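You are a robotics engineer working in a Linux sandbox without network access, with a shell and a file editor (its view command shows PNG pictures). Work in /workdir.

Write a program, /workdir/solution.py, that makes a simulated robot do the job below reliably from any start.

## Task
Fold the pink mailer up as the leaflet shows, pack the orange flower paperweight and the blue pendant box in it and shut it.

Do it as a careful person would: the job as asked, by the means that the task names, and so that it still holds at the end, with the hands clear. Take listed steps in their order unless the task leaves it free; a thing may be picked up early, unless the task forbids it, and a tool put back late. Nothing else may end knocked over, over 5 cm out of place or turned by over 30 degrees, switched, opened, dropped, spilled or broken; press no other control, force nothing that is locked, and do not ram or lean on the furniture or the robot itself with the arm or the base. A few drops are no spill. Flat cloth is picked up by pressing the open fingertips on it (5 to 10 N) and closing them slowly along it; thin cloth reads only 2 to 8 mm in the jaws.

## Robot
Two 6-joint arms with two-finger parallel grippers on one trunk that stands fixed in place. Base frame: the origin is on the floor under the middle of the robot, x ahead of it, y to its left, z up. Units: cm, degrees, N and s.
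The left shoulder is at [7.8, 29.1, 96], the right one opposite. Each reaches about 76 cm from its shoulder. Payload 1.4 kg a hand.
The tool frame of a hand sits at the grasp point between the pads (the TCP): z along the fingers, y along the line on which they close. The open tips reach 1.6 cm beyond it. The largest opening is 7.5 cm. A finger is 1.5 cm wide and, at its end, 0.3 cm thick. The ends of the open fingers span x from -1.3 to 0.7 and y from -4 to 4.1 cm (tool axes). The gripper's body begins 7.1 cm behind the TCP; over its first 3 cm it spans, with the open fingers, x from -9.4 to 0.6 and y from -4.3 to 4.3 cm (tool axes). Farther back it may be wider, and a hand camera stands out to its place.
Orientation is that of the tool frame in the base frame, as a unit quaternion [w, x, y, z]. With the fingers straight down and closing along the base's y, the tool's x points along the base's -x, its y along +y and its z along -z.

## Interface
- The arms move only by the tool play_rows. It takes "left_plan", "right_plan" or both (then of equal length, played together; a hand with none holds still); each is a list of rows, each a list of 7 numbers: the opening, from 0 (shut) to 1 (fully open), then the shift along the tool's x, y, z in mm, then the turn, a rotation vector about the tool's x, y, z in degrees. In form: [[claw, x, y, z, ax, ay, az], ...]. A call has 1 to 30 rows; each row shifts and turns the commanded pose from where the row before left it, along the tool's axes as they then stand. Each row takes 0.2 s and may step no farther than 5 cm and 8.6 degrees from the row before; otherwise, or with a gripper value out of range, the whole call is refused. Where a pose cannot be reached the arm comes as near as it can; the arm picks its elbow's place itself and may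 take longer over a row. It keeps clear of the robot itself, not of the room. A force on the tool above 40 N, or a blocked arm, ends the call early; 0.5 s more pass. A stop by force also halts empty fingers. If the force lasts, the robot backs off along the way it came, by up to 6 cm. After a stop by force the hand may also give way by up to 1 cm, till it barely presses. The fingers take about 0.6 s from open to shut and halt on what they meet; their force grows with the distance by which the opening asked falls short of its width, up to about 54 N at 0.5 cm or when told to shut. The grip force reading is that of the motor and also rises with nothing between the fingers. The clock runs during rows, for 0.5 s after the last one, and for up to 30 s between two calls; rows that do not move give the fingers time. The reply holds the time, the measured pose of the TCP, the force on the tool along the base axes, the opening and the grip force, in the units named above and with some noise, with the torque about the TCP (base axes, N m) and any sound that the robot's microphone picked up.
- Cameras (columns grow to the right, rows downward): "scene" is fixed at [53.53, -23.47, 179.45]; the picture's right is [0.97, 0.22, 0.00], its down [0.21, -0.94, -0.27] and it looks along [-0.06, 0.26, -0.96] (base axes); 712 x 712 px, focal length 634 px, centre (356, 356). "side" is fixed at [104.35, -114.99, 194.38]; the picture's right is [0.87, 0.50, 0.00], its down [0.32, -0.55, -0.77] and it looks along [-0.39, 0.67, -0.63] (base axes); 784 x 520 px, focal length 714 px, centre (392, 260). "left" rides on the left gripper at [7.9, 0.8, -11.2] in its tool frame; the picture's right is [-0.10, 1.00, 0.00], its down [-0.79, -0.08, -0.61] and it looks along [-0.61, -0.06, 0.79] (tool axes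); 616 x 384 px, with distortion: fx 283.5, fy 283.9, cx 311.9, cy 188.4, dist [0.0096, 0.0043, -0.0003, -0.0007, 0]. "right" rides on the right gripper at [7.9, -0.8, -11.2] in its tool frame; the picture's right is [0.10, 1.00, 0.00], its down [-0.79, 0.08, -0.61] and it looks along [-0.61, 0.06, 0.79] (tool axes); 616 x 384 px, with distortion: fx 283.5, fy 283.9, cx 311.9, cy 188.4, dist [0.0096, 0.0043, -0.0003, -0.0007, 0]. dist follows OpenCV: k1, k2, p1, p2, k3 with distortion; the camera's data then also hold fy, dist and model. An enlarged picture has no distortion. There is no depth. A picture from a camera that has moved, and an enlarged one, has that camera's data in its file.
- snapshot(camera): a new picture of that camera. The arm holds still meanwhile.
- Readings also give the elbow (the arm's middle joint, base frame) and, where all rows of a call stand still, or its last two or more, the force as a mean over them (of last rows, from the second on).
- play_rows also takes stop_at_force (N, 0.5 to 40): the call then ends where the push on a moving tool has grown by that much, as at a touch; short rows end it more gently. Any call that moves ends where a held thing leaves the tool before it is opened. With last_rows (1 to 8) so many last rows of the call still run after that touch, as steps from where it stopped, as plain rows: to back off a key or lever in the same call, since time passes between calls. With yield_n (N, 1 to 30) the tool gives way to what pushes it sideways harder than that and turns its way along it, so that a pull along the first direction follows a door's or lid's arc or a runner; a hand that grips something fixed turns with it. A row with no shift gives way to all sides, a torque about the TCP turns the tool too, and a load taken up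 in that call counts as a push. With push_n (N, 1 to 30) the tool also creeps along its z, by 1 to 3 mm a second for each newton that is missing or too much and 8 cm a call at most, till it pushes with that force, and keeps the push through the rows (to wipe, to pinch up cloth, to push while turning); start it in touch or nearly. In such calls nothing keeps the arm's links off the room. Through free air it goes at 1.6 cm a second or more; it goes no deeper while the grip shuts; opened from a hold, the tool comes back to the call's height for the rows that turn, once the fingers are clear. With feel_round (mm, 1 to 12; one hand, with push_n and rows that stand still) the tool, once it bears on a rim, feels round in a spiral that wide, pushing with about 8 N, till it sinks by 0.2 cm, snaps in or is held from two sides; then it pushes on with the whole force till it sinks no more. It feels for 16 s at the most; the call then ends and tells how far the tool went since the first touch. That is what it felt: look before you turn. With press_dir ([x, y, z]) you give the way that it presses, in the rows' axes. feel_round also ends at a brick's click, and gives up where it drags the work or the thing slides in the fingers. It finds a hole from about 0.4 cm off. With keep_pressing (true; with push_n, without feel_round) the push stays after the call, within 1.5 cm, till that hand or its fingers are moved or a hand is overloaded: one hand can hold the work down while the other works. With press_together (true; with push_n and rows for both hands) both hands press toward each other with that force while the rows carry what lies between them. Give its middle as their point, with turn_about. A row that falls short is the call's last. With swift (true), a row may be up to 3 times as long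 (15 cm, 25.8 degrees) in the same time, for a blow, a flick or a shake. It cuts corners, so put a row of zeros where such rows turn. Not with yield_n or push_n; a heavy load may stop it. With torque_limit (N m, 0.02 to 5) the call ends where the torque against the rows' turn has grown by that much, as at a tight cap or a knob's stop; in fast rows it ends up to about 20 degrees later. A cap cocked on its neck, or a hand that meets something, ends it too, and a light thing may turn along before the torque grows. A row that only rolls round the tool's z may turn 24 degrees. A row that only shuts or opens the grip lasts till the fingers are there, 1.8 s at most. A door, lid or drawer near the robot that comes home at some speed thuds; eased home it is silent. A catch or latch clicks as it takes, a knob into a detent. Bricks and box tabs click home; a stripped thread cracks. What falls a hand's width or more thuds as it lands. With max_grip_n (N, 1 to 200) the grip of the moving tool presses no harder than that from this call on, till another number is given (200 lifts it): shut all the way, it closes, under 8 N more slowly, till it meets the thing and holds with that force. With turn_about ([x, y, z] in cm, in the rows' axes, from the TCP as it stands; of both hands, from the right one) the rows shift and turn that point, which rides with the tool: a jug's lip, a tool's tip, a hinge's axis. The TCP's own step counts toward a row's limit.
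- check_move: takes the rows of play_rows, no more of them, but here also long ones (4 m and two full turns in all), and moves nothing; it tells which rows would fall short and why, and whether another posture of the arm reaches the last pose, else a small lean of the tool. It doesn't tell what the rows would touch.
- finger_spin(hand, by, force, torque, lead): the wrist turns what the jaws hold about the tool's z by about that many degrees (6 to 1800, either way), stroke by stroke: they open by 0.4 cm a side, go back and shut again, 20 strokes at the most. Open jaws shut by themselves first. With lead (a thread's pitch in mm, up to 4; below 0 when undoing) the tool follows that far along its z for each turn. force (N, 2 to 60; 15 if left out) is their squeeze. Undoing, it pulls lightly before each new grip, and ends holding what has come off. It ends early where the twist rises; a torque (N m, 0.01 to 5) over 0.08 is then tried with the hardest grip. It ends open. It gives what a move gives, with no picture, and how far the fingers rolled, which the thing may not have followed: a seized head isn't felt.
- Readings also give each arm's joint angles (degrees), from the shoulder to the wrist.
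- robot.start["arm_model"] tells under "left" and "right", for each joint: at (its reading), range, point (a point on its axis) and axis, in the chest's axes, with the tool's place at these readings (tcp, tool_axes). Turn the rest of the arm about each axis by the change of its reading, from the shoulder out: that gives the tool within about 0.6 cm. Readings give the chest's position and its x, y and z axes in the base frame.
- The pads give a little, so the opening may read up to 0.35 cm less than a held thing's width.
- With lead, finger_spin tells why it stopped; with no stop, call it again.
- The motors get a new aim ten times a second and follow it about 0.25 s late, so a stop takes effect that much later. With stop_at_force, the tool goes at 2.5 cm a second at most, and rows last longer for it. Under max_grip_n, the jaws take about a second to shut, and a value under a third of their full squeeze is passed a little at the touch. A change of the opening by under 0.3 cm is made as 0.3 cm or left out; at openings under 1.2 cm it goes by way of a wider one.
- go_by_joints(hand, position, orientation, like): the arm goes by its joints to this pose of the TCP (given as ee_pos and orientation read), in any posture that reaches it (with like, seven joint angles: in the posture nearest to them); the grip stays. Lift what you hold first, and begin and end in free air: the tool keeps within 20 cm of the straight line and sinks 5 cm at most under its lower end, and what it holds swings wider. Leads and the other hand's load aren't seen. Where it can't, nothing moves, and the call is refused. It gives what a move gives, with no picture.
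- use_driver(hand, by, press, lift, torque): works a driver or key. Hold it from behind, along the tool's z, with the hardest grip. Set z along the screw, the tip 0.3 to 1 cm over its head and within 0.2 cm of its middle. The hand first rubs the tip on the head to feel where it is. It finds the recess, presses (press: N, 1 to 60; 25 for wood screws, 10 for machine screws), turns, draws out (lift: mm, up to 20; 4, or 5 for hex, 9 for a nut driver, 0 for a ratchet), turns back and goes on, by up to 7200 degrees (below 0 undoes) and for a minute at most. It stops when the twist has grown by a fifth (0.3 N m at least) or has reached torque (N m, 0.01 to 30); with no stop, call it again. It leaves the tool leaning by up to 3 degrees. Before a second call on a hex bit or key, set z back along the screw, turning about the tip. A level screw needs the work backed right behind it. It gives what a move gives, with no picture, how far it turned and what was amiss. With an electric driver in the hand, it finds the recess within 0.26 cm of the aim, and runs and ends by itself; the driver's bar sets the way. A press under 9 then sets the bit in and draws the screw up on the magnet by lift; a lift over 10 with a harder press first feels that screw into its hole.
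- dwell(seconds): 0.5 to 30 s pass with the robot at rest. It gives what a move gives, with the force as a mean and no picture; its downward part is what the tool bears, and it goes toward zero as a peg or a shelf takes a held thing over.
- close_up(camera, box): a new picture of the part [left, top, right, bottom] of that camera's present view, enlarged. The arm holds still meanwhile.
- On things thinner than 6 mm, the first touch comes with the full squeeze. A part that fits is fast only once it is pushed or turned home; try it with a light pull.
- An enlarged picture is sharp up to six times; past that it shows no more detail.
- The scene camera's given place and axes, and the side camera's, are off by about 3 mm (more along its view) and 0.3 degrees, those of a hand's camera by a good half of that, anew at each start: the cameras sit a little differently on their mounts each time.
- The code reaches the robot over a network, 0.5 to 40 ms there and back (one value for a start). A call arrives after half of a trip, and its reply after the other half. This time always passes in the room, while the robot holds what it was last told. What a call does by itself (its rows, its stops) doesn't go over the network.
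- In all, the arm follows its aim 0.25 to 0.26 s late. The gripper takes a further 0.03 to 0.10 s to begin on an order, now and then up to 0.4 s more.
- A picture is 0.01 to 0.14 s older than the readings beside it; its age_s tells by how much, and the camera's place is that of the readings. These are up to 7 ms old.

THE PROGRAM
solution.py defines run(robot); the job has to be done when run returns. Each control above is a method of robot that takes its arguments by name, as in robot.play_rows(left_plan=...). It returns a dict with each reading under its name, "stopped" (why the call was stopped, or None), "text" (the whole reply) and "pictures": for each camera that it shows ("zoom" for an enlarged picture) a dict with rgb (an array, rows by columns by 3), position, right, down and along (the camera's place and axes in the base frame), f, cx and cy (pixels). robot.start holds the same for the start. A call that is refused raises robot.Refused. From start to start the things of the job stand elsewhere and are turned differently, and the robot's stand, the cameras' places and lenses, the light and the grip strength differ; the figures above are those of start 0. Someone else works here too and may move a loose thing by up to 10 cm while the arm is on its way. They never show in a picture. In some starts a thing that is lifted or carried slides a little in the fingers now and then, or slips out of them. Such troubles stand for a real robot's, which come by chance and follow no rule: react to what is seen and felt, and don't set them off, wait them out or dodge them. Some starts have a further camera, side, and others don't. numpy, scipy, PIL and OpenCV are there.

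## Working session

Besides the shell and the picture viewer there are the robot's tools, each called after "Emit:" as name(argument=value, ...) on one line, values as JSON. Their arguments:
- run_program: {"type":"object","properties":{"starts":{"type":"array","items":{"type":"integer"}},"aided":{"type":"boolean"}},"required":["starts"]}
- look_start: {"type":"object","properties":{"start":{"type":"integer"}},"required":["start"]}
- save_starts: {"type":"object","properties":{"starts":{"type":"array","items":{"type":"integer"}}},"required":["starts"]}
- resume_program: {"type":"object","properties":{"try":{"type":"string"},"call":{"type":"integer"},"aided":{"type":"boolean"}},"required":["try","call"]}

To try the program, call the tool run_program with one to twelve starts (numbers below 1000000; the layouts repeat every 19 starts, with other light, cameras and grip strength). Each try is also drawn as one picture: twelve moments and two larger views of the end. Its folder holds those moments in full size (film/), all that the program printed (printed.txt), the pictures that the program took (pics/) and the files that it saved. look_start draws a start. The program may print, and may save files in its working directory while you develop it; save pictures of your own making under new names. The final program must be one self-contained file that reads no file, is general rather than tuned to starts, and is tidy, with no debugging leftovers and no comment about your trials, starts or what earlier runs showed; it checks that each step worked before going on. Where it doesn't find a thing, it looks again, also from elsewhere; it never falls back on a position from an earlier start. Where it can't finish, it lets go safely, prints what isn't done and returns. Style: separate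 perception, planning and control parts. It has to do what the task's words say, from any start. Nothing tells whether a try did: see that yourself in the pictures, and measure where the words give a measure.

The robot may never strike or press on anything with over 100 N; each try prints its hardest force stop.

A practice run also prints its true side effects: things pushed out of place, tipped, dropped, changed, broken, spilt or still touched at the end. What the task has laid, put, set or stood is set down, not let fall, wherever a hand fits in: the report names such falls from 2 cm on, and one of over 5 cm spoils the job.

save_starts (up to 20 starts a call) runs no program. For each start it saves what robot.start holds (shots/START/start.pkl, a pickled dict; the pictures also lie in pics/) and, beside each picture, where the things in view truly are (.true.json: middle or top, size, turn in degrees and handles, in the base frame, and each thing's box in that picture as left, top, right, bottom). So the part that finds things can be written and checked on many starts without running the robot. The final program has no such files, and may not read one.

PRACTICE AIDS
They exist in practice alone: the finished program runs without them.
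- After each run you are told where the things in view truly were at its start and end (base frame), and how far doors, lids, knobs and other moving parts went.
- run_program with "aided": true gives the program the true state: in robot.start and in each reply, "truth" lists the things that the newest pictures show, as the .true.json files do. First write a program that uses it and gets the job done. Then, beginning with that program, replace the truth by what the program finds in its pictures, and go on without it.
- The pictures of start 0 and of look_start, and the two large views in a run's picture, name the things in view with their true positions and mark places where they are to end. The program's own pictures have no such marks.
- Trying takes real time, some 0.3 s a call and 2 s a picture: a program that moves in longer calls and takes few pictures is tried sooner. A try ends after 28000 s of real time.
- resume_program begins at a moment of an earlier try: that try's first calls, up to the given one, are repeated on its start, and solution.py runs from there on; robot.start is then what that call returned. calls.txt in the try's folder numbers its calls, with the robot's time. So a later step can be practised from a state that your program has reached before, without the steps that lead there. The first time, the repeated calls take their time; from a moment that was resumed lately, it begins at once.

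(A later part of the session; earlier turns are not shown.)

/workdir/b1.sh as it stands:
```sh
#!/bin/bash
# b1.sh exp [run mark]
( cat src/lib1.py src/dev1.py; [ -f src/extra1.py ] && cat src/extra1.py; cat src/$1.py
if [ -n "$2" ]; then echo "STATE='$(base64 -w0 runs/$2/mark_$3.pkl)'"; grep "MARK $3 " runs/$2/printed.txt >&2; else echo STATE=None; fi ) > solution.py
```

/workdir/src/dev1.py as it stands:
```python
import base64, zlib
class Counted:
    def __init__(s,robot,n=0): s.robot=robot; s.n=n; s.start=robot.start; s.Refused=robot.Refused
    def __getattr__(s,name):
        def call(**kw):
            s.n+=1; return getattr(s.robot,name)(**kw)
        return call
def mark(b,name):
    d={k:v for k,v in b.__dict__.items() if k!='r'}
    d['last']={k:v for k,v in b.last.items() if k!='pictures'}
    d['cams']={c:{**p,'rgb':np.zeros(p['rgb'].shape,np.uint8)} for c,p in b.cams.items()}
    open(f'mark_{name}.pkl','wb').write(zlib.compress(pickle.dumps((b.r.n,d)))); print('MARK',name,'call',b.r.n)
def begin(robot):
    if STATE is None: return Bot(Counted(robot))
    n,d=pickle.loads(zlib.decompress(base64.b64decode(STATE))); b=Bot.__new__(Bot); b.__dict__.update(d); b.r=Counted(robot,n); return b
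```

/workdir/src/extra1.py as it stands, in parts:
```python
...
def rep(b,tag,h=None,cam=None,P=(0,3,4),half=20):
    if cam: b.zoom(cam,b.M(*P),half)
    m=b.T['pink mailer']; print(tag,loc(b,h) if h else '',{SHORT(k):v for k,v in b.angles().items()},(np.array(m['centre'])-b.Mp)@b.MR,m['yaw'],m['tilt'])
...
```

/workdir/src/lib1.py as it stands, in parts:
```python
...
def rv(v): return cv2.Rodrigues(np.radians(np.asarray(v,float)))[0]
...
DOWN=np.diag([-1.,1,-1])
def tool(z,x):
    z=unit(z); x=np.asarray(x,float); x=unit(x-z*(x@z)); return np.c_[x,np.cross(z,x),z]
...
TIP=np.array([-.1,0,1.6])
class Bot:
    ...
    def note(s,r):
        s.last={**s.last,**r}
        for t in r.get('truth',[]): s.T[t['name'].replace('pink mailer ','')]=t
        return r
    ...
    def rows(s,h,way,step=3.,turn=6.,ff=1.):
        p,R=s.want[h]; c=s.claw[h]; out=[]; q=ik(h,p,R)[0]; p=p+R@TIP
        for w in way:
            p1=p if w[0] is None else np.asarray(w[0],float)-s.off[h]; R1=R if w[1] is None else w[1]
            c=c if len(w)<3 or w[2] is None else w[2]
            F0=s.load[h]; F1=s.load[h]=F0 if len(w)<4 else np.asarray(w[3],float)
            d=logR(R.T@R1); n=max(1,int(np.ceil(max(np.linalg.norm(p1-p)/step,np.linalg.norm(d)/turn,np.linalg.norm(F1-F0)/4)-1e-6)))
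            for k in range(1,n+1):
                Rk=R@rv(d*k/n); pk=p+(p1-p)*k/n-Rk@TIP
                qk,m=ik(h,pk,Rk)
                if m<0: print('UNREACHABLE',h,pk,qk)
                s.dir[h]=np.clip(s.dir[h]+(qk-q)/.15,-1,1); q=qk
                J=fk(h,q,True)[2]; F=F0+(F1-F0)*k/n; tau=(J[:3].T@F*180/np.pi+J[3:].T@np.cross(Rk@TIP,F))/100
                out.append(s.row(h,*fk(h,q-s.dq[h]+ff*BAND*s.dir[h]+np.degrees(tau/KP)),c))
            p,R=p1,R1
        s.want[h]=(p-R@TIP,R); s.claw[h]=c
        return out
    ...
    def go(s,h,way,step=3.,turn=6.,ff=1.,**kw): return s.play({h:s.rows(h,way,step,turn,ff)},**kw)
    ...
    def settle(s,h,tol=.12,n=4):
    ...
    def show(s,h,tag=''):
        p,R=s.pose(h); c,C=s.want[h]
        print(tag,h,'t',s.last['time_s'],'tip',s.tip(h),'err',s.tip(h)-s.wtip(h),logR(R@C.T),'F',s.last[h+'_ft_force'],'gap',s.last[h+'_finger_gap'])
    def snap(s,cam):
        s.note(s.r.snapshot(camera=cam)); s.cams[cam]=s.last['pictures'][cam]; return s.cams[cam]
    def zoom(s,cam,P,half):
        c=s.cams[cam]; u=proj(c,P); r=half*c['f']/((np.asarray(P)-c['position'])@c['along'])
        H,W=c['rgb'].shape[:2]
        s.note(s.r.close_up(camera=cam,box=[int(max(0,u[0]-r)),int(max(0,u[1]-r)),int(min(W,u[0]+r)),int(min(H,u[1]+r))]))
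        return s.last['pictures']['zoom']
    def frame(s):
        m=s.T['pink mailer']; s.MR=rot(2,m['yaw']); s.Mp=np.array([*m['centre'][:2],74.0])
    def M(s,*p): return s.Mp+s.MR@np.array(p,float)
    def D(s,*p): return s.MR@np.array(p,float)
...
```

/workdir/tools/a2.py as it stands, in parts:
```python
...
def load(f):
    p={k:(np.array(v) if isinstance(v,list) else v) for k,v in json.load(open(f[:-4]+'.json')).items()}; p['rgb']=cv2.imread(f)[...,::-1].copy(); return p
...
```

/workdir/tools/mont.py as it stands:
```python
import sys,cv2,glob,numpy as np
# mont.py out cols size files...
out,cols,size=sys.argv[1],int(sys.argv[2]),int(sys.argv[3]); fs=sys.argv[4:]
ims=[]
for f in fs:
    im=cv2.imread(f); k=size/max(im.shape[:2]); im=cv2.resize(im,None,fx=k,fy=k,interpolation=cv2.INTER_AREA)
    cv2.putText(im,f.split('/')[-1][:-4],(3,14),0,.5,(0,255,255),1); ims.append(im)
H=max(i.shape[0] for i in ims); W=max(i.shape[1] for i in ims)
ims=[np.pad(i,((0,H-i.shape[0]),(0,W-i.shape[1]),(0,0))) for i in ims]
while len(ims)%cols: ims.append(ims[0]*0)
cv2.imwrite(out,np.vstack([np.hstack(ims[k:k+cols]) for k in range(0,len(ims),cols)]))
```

View /workdir/start0/pics/000_scene.png

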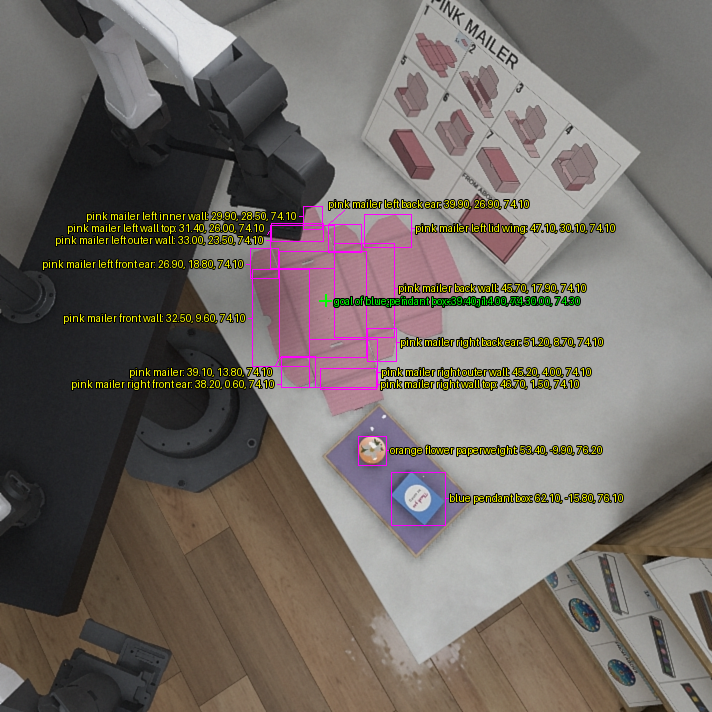

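View /workdir/start0/pics/000_side.png

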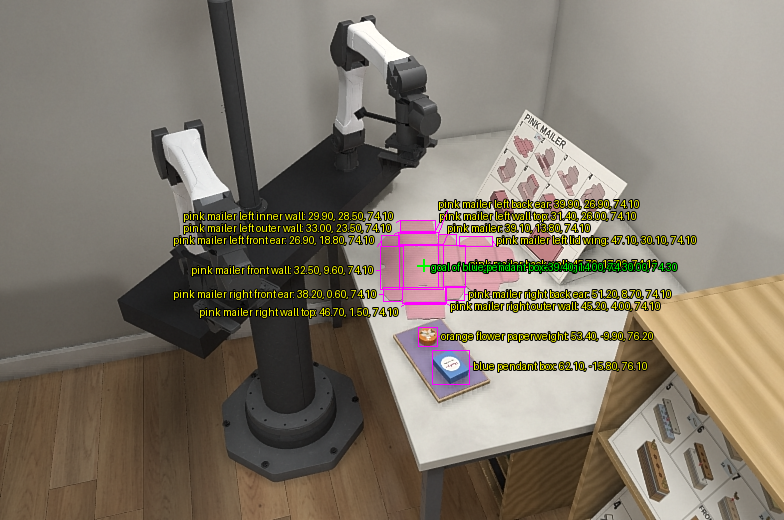

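```bash
cd /workdir && python3 tools/mont.py pics/m.png 3 520 runs/014_start8/film/03_33s.png runs/014_start8/film/07_46s.png runs/014_start8/film/11_55s.png runs/014_start8/pics/038_zoom.png runs/014_start8/pics/046_zoom.png runs/014_start8/pics/050_zoom.png
```

```text
(no output)
```

View /workdir/pics/m.png

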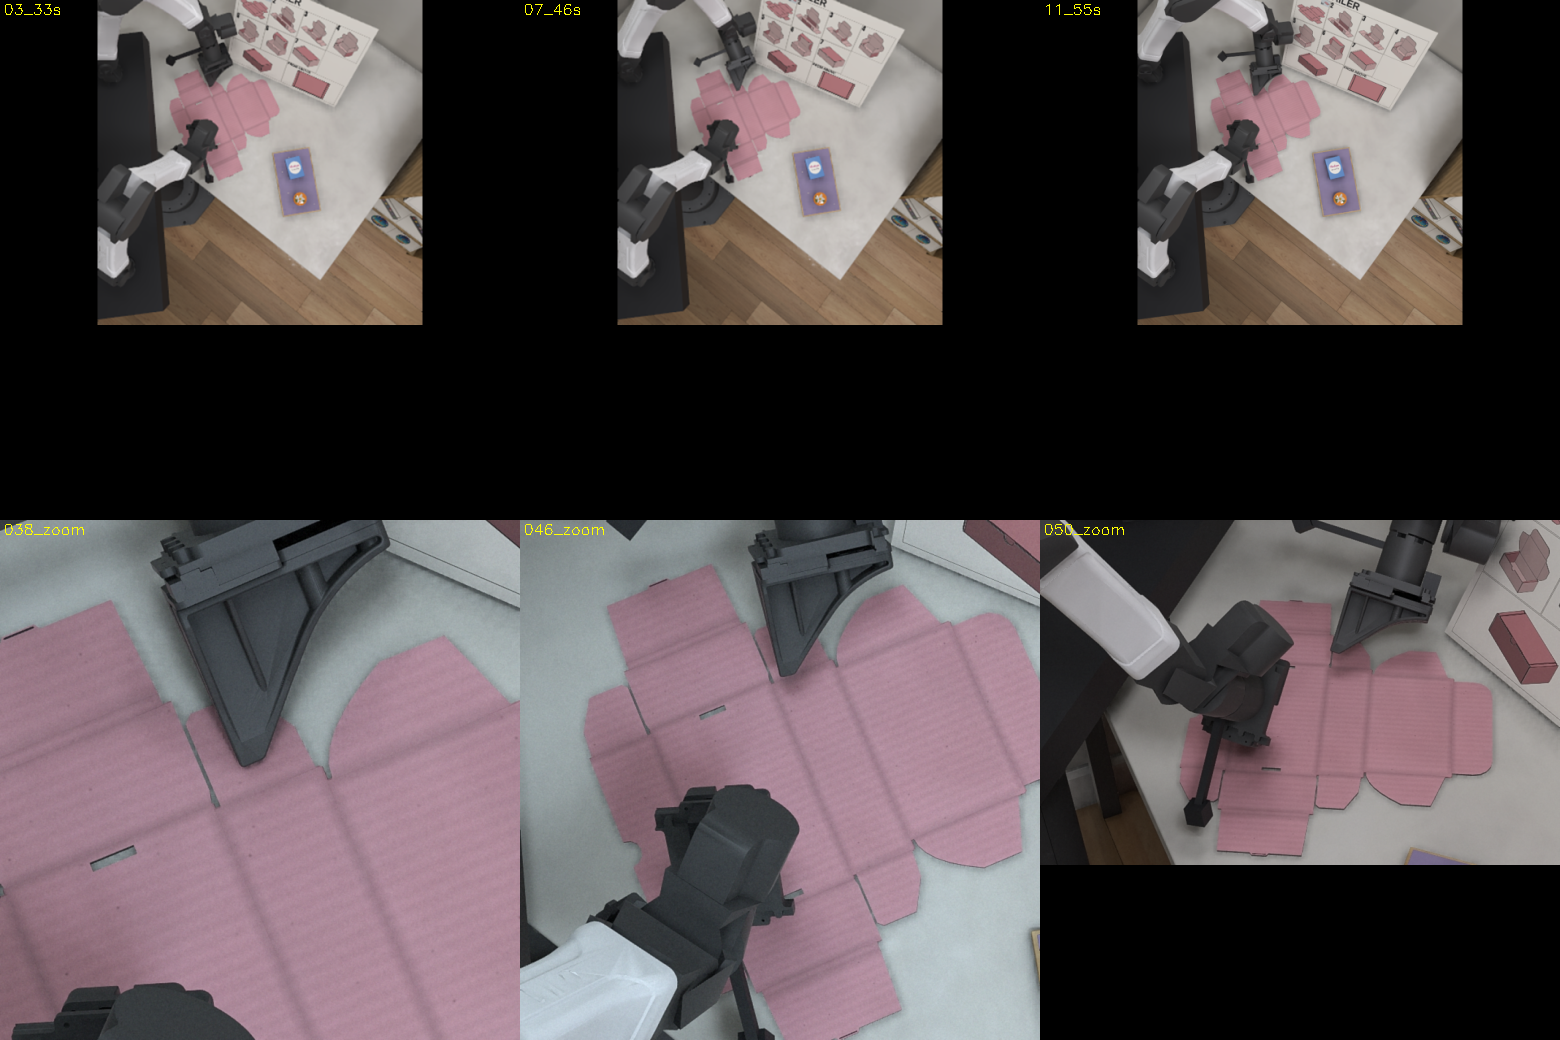

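View /workdir/pics/top.png

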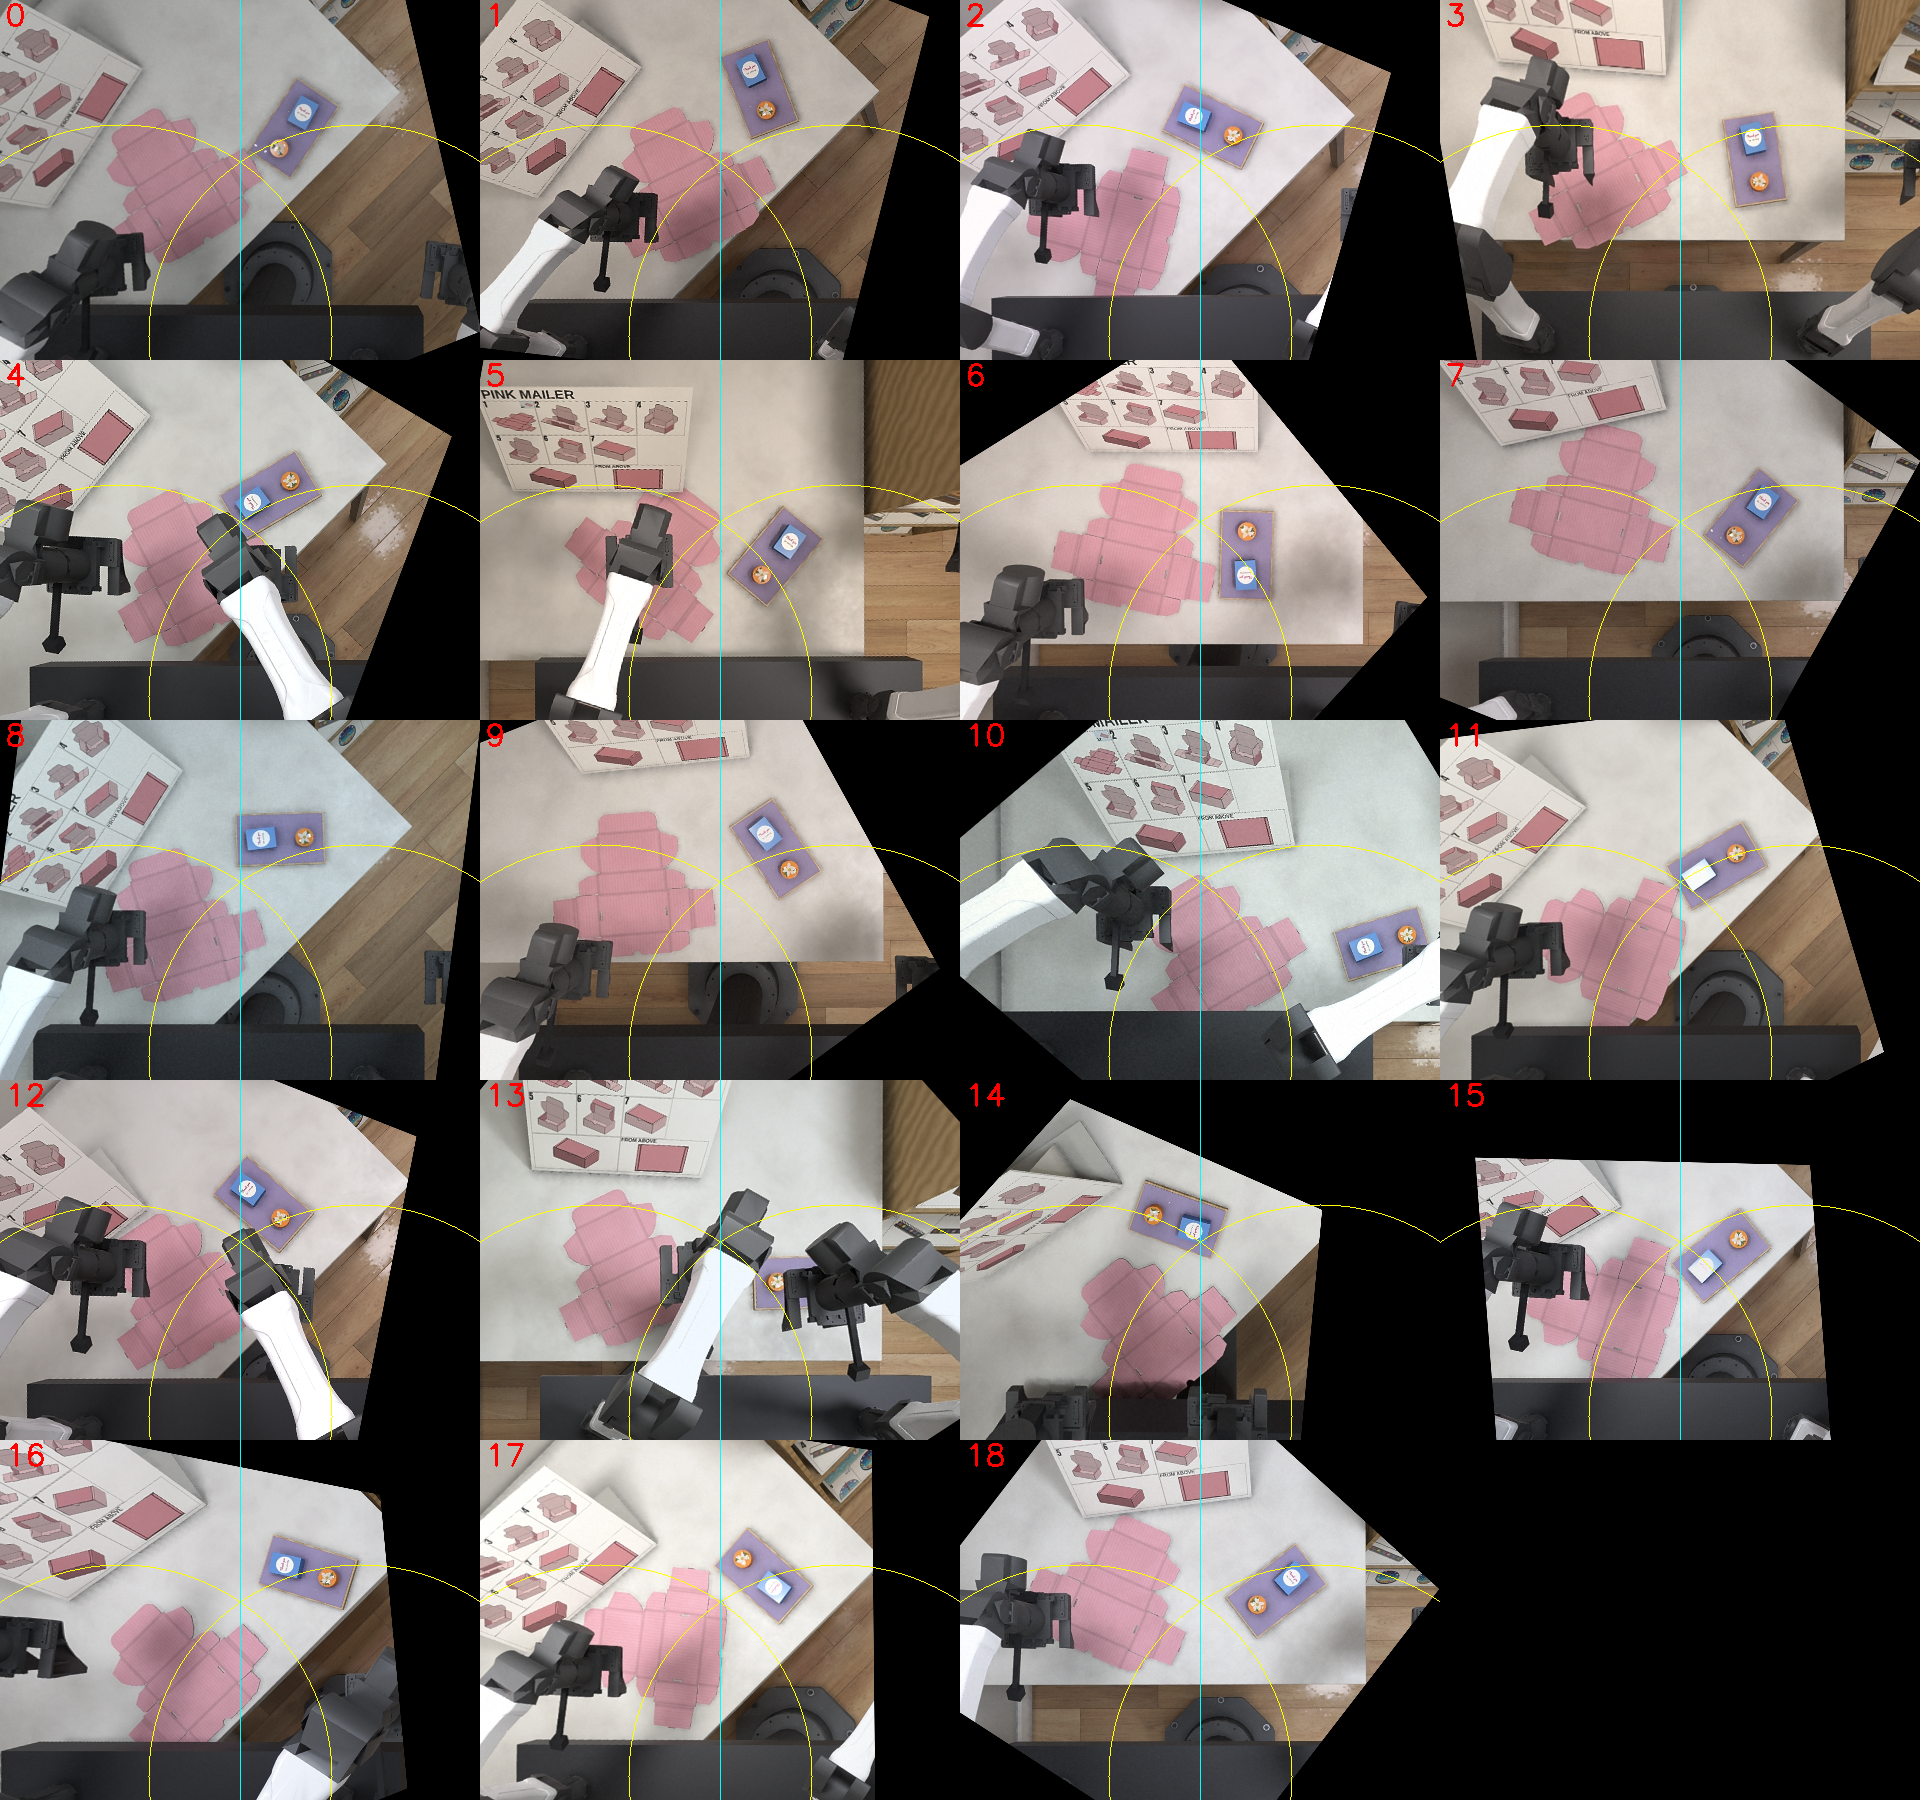

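```bash
cd /workdir && python3 - <<'E'
s=open('src/lib1.py').read()
s=s.replace("F0=s.load[h]; F1=s.load[h]=F0 if len(w)<4 else np.asarray(w[3],float)","F0=np.r_[s.load[h],0,0,0][:6]; F1=s.load[h]=F0 if len(w)<4 else np.r_[w[3],0,0,0][:6]")
s=s.replace("np.linalg.norm(F1-F0)/4)","np.linalg.norm((F1-F0)[:3])/4)")
s=s.replace("tau=(J[:3].T@F*180/np.pi+J[3:].T@np.cross(Rk@TIP,F))/100","tau=(J[:3].T@F[:3]*180/np.pi+J[3:].T@(np.cross(Rk@TIP,F[:3])+F[3:]))/100")
open('src/lib1.py','w').write(s)
E
cat >> src/extra1.py <<'E'
Z=np.array([0,0,1.])
def pinch_roll(b,h,H,d,r,x,a=.8,G=8,N=12,roll=35,side=0,tag='',hold=0):
    H=b.M(*H,0); d=b.D(*d,0); ax=np.cross(d,Z); x=ax*np.sign(ax@b.D(*x,0))
    R0=rv(d*side)@tool(-Z,x); A=H-d*a+Z*.3
    def pose(g,ang,up=0,n=0,share=1):
        Q=rv(ax*ang); o=Q@d*g/2; F=-n*Z
        return (A+o+Z*(up+.25*abs(np.sin(np.radians(ang)))+.6*abs(np.sin(np.radians(side)))),Q@R0,g/7.5,np.r_[F,np.cross(-o*share,F)])
    g=a+r
    b.go(h,[pose(g+.6,-3,8)]); b.go(h,[pose(g+.6,-3,.8)]); b.settle(h,n=2)
    b.go(h,[pose(g+.6,-3),pose(g+.6,-3,0,N,.6)],step=.4); b.show(h,'down')
    p=pose(g,-3,0,N,.7); b.go(h,[(p[0],p[1],(g-.5)/7.5,p[3]),(None,None),(None,None)],max_grip_n=G); b.show(h,'shut'); print(b.last[h+'_gripper_force'])
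    for a0,a1 in ((0,15),(15,roll)):
        b.go(h,[(p[0],p[1],(g-.7)/7.5,p[3]) for p in (pose(g,t,0,N) for t in np.arange(a0,a1+1,5))]); b.show(h,a1); b.zoom('scene',H+d*3,8); rep(b,tag)
    if hold: b.note(b.r.dwell(seconds=hold))
    b.go(h,[pose(g+1,roll,0,N),(None,None),pose(g+1,roll,0,0),pose(g+1,roll,3),pose(g+1,0,8)],max_grip_n=200); b.zoom('scene',H+d*3,8); rep(b,tag+' rest')
E
cat > src/e7.py <<'E'
def run(robot):
    b=begin(robot); b.frame(); b.snap('scene')
    b.show('left'); b.show('right')
    pinch_roll(b,'left',(-14.81,-2.5),(-1,0),5.07,(0,-1),a=1.2,tag='LI')
    pinch_roll(b,'left',(-8.5,-7.5),(-1,0),4.72,(0,-1),G=5,tag='LFE')
    b.go('left',[((30,30,95),DOWN)])
    pinch_roll(b,'right',(14.81,2.5),(1,0),5.07,(0,-1),a=1.2,G=12,N=15,tag='RI')
    pinch_roll(b,'right',(5,-5.15),(0,-1),5.22,(1,0),G=10,N=15,tag='F')
E
./b1.sh e7 008_start8 cal
```

```text
MARK cal call 15
```

Emit:
resume_program(try="008_start8", call=15, aided=true)

```text
start 8: the program ran to its end; ended at 78 s after 48 calls; force stops 1, the hardest at 46 N; side effects: pm box right back ear is still touched; picture: runs/015_start8/film.png
truly, at the start (base frame, cm): pink mailer middle [32.8, 13.3, 74.1], turned -72.0 degrees; orange flower paperweight middle [60.9, -16.5, 76.2], turned 2.0 degrees; pink mailer inside top [33.2, 13.5, 74.3], turned -72.0 degrees; blue pendant box middle [60.5, -6.0, 76.1], turned 7.0 degrees; pink mailer back wall middle [40.3, 15.7, 74.1], turned to -0.0 degrees (shut 90.0, open 0.0); pink mailer left back ear middle [36.9, 25.9, 74.1], turned to 0.0 degrees (shut 90.0, open 0.0); pink mailer left outer wall middle [29.4, 24.3, 74.1], turned to -0.0 degrees (shut 90.0, open 0.0); pink mailer left wall top middle [28.5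, 27.1, 74.1], turned to -0.0 degrees (shut 90.0, open 0.0); pink mailer front wall middle [25.4, 11.0, 74.1], turned to 0.0 degrees (shut 90.0, open 0.0); pink mailer left front ear middle [22.3, 21.3, 74.1], turned to -0.0 degrees (shut 90.0, open 0.0); pink mailer left inner wall middle [27.6, 29.9, 74.1], turned to -0.0 degrees (shut 90.0, open 0.0); pink mailer left lid wing middle [44.7, 27.2, 74.1], turned to 0.0 degrees (shut 90.0, open 0.0); pink mailer lid middle [47.6, 18.0, 74.1], turned to -0.0 degrees (shut 90.0, open 0.0); pink mailer right back ear middle [43.4, 5.4, 74.1], turned to 0.0 degrees (shut 90.0, open 0.0); pink mailer right outer wall middle [36.3, 2.4, 74.1], turned to -0.0 degrees (shut 90.0, open 0.0); pink mailer right lid wing middle [50.5, 8.8, 74.1], turned to 0.0 degrees (shut 90.0, open 0.0)
truly, at the end (base frame, cm): pink mailer middle [19.0, 16.4, 74.2], turned -71.0 degrees; orange flower paperweight middle [60.9, -16.5, 76.2], turned 2.0 degrees; pink mailer inside top [19.4, 16.6, 74.3], turned -71.0 degrees; blue pendant box middle [60.5, -6.0, 76.1], turned 7.0 degrees; pink mailer right back ear middle [29.7, 8.8, 74.2], turned to -0.1 degrees (shut 90.0, open 0.0); pink mailer right wall top middle [23.7, 2.8, 74.2], turned to 0.4 degrees (shut 90.0, open 0.0); pink mailer right outer wall middle [22.8, 5.6, 74.2], turned to 0.0 degrees (shut 90.0, open 0.0); pink mailer right inner wall middle [24.7, 0.0, 74.2], turned to 0.2 degrees (shut 90.0, open 0.0); pink mailer right lid wing middle [36.8, 12.5, 74.2], turned to 0.0 degrees (shut 90.0, open 0.0); pink mailer right front ear middle [15.3, 3.8, 74.2], turned to 0.1 degrees (shut 90.0, open 0.0); pink mailer back wall middle [26.4, 19.0, 74.2], turned to -0.0 degrees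 (shut 90.0, open 0.0); pink mailer lid middle [33.6, 21.5, 74.2], turned to 0.0 degrees (shut 90.0, open 0.0); pink mailer front wall middle [11.6, 13.9, 74.2], turned to 0.1 degrees (shut 90.0, open 0.0); pink mailer left lid wing middle [30.5, 30.6, 74.2], turned to 0.0 degrees (shut 90.0, open 0.0); pink mailer left back ear middle [22.7, 29.1, 74.2], turned to 0.1 degrees (shut 90.0, open 0.0); pink mailer tuck flap middle [40.4, 23.9, 74.2], turned to 0.0 degrees (shut 90.0, open 0.0)
truly, parts that move: pink mailer back wall turns from 90 (shut) to 0 (open) degrees: -0 at the start, -0 to -0 on the way, -0 at the end; pink mailer left back ear turns from 90 (shut) to 0 (open) degrees: 0 at the start, 0 to 0.1 on the way, 0.1 at the end; pink mailer left outer wall turns from 90 (shut) to 0 (open) degrees: -0 at the start, -0 to -0 on the way, -0 at the end; pink mailer left wall top turns from 90 (shut) to 0 (open) degrees: -0 at the start, -0 to 0.2 on the way, 0.2 at the end; pink mailer front wall turns from 90 (shut) to 0 (open) degrees: 0 at the start, 0 to 0.1 on the way, 0.1 at the end; pink mailer left front ear turns from 90 (shut) to 0 (open) degrees: -0 at the start, -0 to -0 on the way, 0 at the end; pink mailer left inner wall turns from 90 (shut) to 0 (open) degrees: -0 at the start, -0 to 0.1 on the way, 0.1 at the end; pink mailer left lid wing turns from 90 (shut) to 0 (open) degrees: 0 at the start, 0 to 0 on the way, 0 at the end
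EXT ['right hand out of reach, approached as far as the arm can: row 4 (row 4: joint 4 at its end (1 is at the shoulder); short by 1.3 cm and 2.0 degrees)']
RI rest  {} [0.63 0.32 0.2 ] -72.0 0
TEXT ['stops so far: 1, the hardest at 46 N', 'stopped in row 3 (right hand): the force on the tool passed its limit at 46 N (the readings are from after the stop); the commanded pose is now the measured one']
TEXT ['stops so far: 1, the hardest at 46 N']
down right t 72.9 tip [27.77  5.06 74.49] err [ 0.71 -1.12  0.35] [-2.08 -0.9  -0.52] F [6.1, 4.2, 16.5] gap 6.61
TEXT ['stops so far: 1, the hardest at 46 N']
shut right t 74.0 tip [27.34  4.92 74.33] err [-0.01 -1.36  0.17] [-2.65  1.21 -0.4 ] F [-0.1, -4.9, 18.5] gap 5.62
0.0
TEXT ['stops so far: 1, the hardest at 46 N']
15 right t 75.3 tip [27.49  5.26 75.05] err [ 0.05 -1.04 -0.09] [-2.73 -0.91 -1.31] F [-3.6, -5.9, 16.5] gap 5.28
F  {} [ -7.08 -12.42   0.2 ] -71.0 0
UNREACHABLE right [28.29  6.47 77.13] [ 57.19  83.91  19.03  96.93  74.51 -53.54]
UNREACHABLE right [28.52  6.55 77.32] [ 56.13  87.36  13.76 103.31  72.02 -55.8 ]
UNREACHABLE right [28.77  6.63 77.48] [ 55.14  88.37  13.76 107.04  69.74 -58.18]
TEXT ['right hand out of reach, approached as far as the arm can: row 4 (row 4: joint 4 at its end (1 is at the shoulder); short by 0.7 cm and 4.0 degrees)', 'stops so far: 1, the hardest at 46 N']
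35 right t 76.7 tip [27.17  5.47 75.71] err [-0.69 -0.97 -0.46] [ 1.4  -8.88 -1.2 ] F [-5.1, -6.9, 16.8] gap 5.24
F  {} [ -7.08 -12.42   0.2 ] -71.0 0
UNREACHABLE right [28.38  6.5  77.77] [ 55.41  88.05  13.76 107.27  69.61 -57.93]
UNREACHABLE right [28.38  6.5  77.77] [ 55.41  88.05  13.76 107.27  69.61 -57.93]
UNREACHABLE right [28.38  6.5  77.77] [ 55.41  88.05  13.76 107.27  69.61 -57.93]
UNREACHABLE right [28.38  6.5  77.77] [ 55.41  88.05  13.76 107.27  69.61 -57.93]
UNREACHABLE right [28.38  6.5  77.77] [ 55.41  88.05  13.76 107.27  69.61 -57.93]
UNREACHABLE right [28.38  6.5  77.77] [ 55.41  88.05  13.76 107.27  69.61 -57.93]
UNREACHABLE right [28.38  6.5  80.77] [ 55.41  84.92  13.76 110.4   69.61 -57.93]
UNREACHABLE right [28.15  6.43 81.33] [ 56.54  82.82  13.76 107.    72.32 -55.18]
UNREACHABLE right [27.91  6.35 81.87] [ 57.8   74.46  26.81  97.06  75.31 -52.59]
TEXT ['right hand out of reach, approached as far as the arm can: row 4 (row 4: joint 4 at its end (1 is at the shoulder); short by 0.6 cm and 1.0 degrees)', 'stops so far: 1, the hardest at 46 N']
F rest  {} [ -7.21 -12.17   0.2 ] -71.0 0
```

```bash
cd /workdir && grep -v UNREACH runs/015_start8/printed.txt | cut -c1-220 | head -50; cat runs/015_start8/calls.txt | cut -c1-150 | tail -20; ls runs/015_start8/pics
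```

```text
 left t 26.1 tip [27.15 30.39 89.19] err [-0.09 -0.03  0.19] [-0.06 -0.35  0.12] F [0.0, -0.1, -3.4] gap 0.0
 right t 26.1 tip [32.54 12.01 81.87] err [-0.26 -0.24 -0.62] [-0.91  0.64  0.4 ] F [4.0, 6.0, -1.4] gap 0.0
TEXT ["left hand out of reach, approached as far as the arm can: row 4 (row 4: the arm would meet the robot's body; short by 0.4 cm and 1.0 degrees)"]
down left t 31.2 tip [24.37 28.63 74.07] err [-0.79 -0.1  -0.07] [-0.24  1.39 -0.09] F [0.8, -0.9, 5.2] gap 6.8
shut left t 32.3 tip [24.39 28.59 74.04] err [-0.86  0.14 -0.11] [ 0.    1.3  -0.09] F [-1.7, 2.3, 3.5] gap 5.93
0.1
15 left t 33.6 tip [25.98 27.51 74.78] err [ 0.7  -0.85 -0.4 ] [-3.38 -1.86 -0.05] F [-3.6, 1.7, 2.0] gap 5.62
LI  {} [0.6  0.23 0.2 ] -72.0 0
35 left t 35.2 tip [26.2  26.96 75.67] err [ 0.78 -0.96 -0.57] [-3.8  -1.76  0.39] F [-4.2, 2.8, 6.3] gap 5.59
LI  {} [0.6  0.23 0.2 ] -72.0 0
LI rest  {} [0.6  0.23 0.2 ] -72.0 0
down left t 43.5 tip [21.4  21.92 74.23] err [-0.94  0.71  0.07] [1.32 0.76 0.51] F [0.1, -0.6, 3.8] gap 6.08
shut left t 44.7 tip [22.2  21.48 74.32] err [-0.23  0.56  0.15] [ 1.33 -0.07  0.3 ] F [-3.6, 2.4, 2.1] gap 5.09
0.0
TEXT ['left hand out of reach, approached as far as the arm can: row 4 (row 4: the arm would meet the other arm; short by 0.5 cm and 3.0 degrees)']
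15 left t 46.0 tip [23.08 20.49 74.84] err [ 0.61 -0.35 -0.24] [-5.26 -3.15  0.32] F [-3.1, 4.2, 1.3] gap 4.79
LFE  {} [0.6  0.23 0.2 ] -72.0 0
TEXT ['left hand out of reach, approached as far as the arm can: row 2 (row 2: the arm would meet the other arm; short by 0.9 cm and 4.0 degrees)']
35 left t 47.0 tip [23.05 20.62 74.85] err [ 0.46  0.17 -1.18] [-23.71  -9.06   0.49] F [-3.3, 2.9, 0.7] gap 4.79
LFE  {} [0.6  0.23 0.2 ] -72.0 0
TEXT ["left hand out of reach, approached as far as the arm can: row 10 (row 10: the arm would meet the robot's body; short by 0.7 cm and 6.0 degrees)"]
LFE rest  {} [0.6  0.23 0.2 ] -72.0 0
down right t 57.3 tip [40.46 -2.54 74.04] err [ 0.02 -0.41 -0.09] [-1.16 -0.67  0.26] F [-1.7, 0.2, 17.4] gap 6.88
shut right t 58.5 tip [40.4  -2.39 74.09] err [ 0.05 -0.54 -0.06] [-1.71 -0.06  0.38] F [-2.7, -3.4, 14.1] gap 5.89
8.4
15 right t 60.3 tip [40.6  -2.18 75.06] err [ 0.28 -0.42 -0.11] [-0.56 -0.36  0.36] F [-6.1, -7.0, 14.9] gap 5.4
RI  {} [0.63 0.32 0.2 ] -72.0 0
35 right t 61.9 tip [39.65 -1.76 76.07] err [-0.53 -0.45 -0.17] [ 3.77 -1.43  0.34] F [0.5, -0.4, 14.8] gap 5.62
RI  {} [0.63 0.32 0.2 ] -72.0 0
TEXT ['right hand out of reach, approached as far as the arm can: row 4 (row 4: joint 4 at its end (1 is at the shoulder); short by 1.3 cm and 2.0 degrees)']
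RI rest  {} [0.63 0.32 0.2 ] -72.0 0
TEXT ['stops so far: 1, the hardest at 46 N', 'stopped in row 3 (right hand): the force on the tool passed its limit at 46 N (the readings are from after the stop); the commanded pose is now the measured one']
TEXT ['stops so far: 1, the hardest at 46 N']
down right t 72.9 tip [27.77  5.06 74.49] err [ 0.71 -1.12  0.35] [-2.08 -0.9  -0.52] F [6.1, 4.2, 16.5] gap 6.61
TEXT ['stops so far: 1, the hardest at 46 N']
shut right t 74.0 tip [27.34  4.92 74.33] err [-0.01 -1.36  0.17] [-2.65  1.21 -0.4 ] F [-0.1, -4.9, 18.5] gap 5.62
0.0
TEXT ['stops so far: 1, the hardest at 46 N']
15 right t 75.3 tip [27.49  5.26 75.05] err [ 0.05 -1.04 -0.09] [-2.73 -0.91 -1.31] F [-3.6, -5.9, 16.5] gap 5.28
F  {} [ -7.08 -12.42   0.2 ] -71.0 0
TEXT ['right hand out of reach, approached as far as the arm can: row 4 (row 4: joint 4 at its end (1 is at the shoulder); short by 0.7 cm and 4.0 degrees)', 'stops so far: 1, the hardest at 46 N']
35 right t 76.7 tip [27.17  5.47 75.71] err [-0.69 -0.97 -0.46] [ 1.4  -8.88 -1.2 ] F [-5.1, -6.9, 16.8] gap 5.24
F  {} [ -7.08 -12.42   0.2 ] -71.0 0
TEXT ['right hand out of reach, approached as far as the arm can: row 4 (row 4: joint 4 at its end (1 is at the shoulder); short by 0.6 cm and 1.0 degrees)', 'stops so far: 1, the hardest at 46 N']
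F rest  {} [ -7.21 -12.17   0.2 ] -71.0 0
44 54.8 s play_rows
45 55.5 s play_rows
46 57.3 s play_rows
47 58.5 s play_rows
48 60.3 s play_rows
49 60.3 s close_up
50 61.9 s play_rows
51 61.9 s close_up
52 63.2 s play_rows
53 63.2 s close_up
54 67.1 s play_rows
55 68.4 s play_rows
56 72.9 s play_rows
57 74.0 s play_rows
58 75.3 s play_rows
59 75.3 s close_up
60 76.7 s play_rows
61 76.7 s close_up
62 78.0 s play_rows
63 78.1 s close_up
021_right.json
021_right.png
022_scene.json
022_scene.png
031_zoom.json
031_zoom.png
033_zoom.json
033_zoom.png
036_zoom.json
036_zoom.png
045_zoom.json
045_zoom.png
047_zoom.json
047_zoom.png
050_zoom.json
050_zoom.png
061_zoom.json
061_zoom.png
063_zoom.json
063_zoom.png
065_zoom.json
065_zoom.png
073_zoom.json
073_zoom.png
075_zoom.json
075_zoom.png
078_zoom.json
078_zoom.png
```

View /workdir/runs/015_start8/film.png

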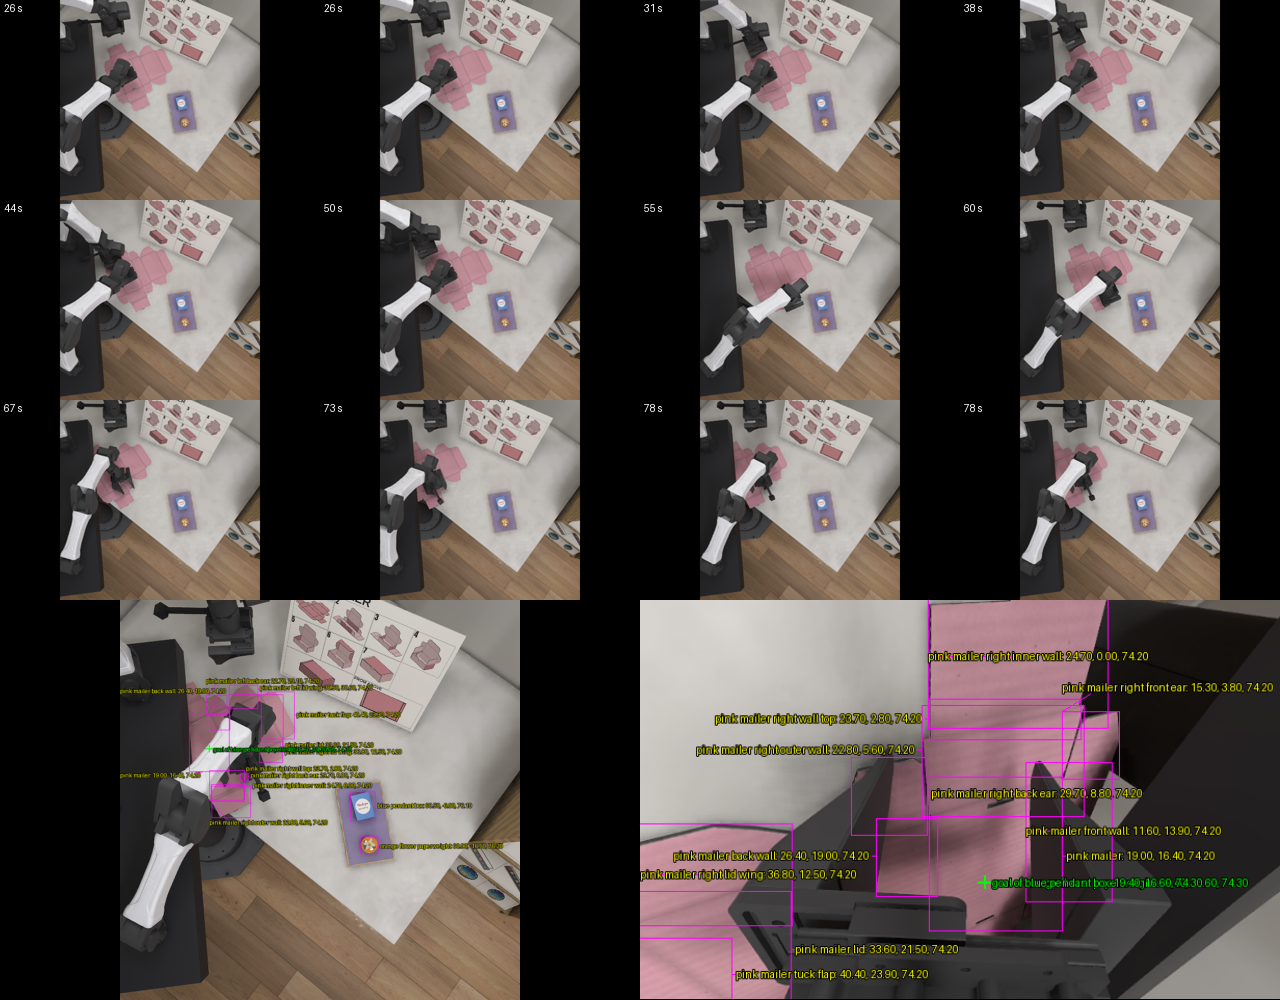

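```bash
cd /workdir && python3 tools/mont.py pics/m.png 3 450 runs/015_start8/pics/061_zoom.png runs/015_start8/pics/063_zoom.png runs/015_start8/pics/065_zoom.png; python3 -c "
import pickle
d=pickle.load(open('shots/8/start.pkl','rb'))
print(d.keys()); print(d['arm_model']['left'])"
```

```text
dict_keys(['stopped', 'text', 'time_s', 'left_ee_pos', 'left_orientation', 'left_ft_force', 'left_moment', 'left_finger_gap', 'left_gripper_force', 'left_joint angles', 'left_elbow', 'right_ee_pos', 'right_orientation', 'right_ft_force', 'right_moment', 'right_finger_gap', 'right_gripper_force', 'right_joint angles', 'right_elbow', 'chest position', 'chest axes', 'pictures', 'arm_model'])
{'at': [18.49, 16.76, 0.0, 91.71, 71.27, 89.86, 18.26], 'range': [[-148.0, 173.0], [-88.0, 118.0], [0.0, 0.0], [2.0, 175.0], [-88.0, 88.0], [2.0, 178.0], [-118.0, 118.0]], 'point': [[6.0, 30.0, -4.09], [7.9, 29.36, 0.0], [7.9, 29.36, 0.0], [15.12, 26.95, 25.28], [38.96, 18.98, 23.21], [42.74, 17.72, 15.82], [39.0, 18.96, 12.28]], 'axis': [[0.0, 0.0, -1.0], [0.3171, 0.9484, 0.0], [0.0, 0.0, 0.0], [0.3171, 0.9484, 0.0], [0.3171, 0.9484, 0.0], [0.9484, -0.3171, 0.0044], [-0.0034, 0.0038, 1.0]], 'slides': [False, False, False, False, False, False, False], 'tcp': [34.65, 18.92, -0.84], 'tool_axes': [[-1.0, 0.0039, -0.0034], [0.0039, 1.0, -0.0038], [0.0034, -0.0038, -1.0]]}
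```

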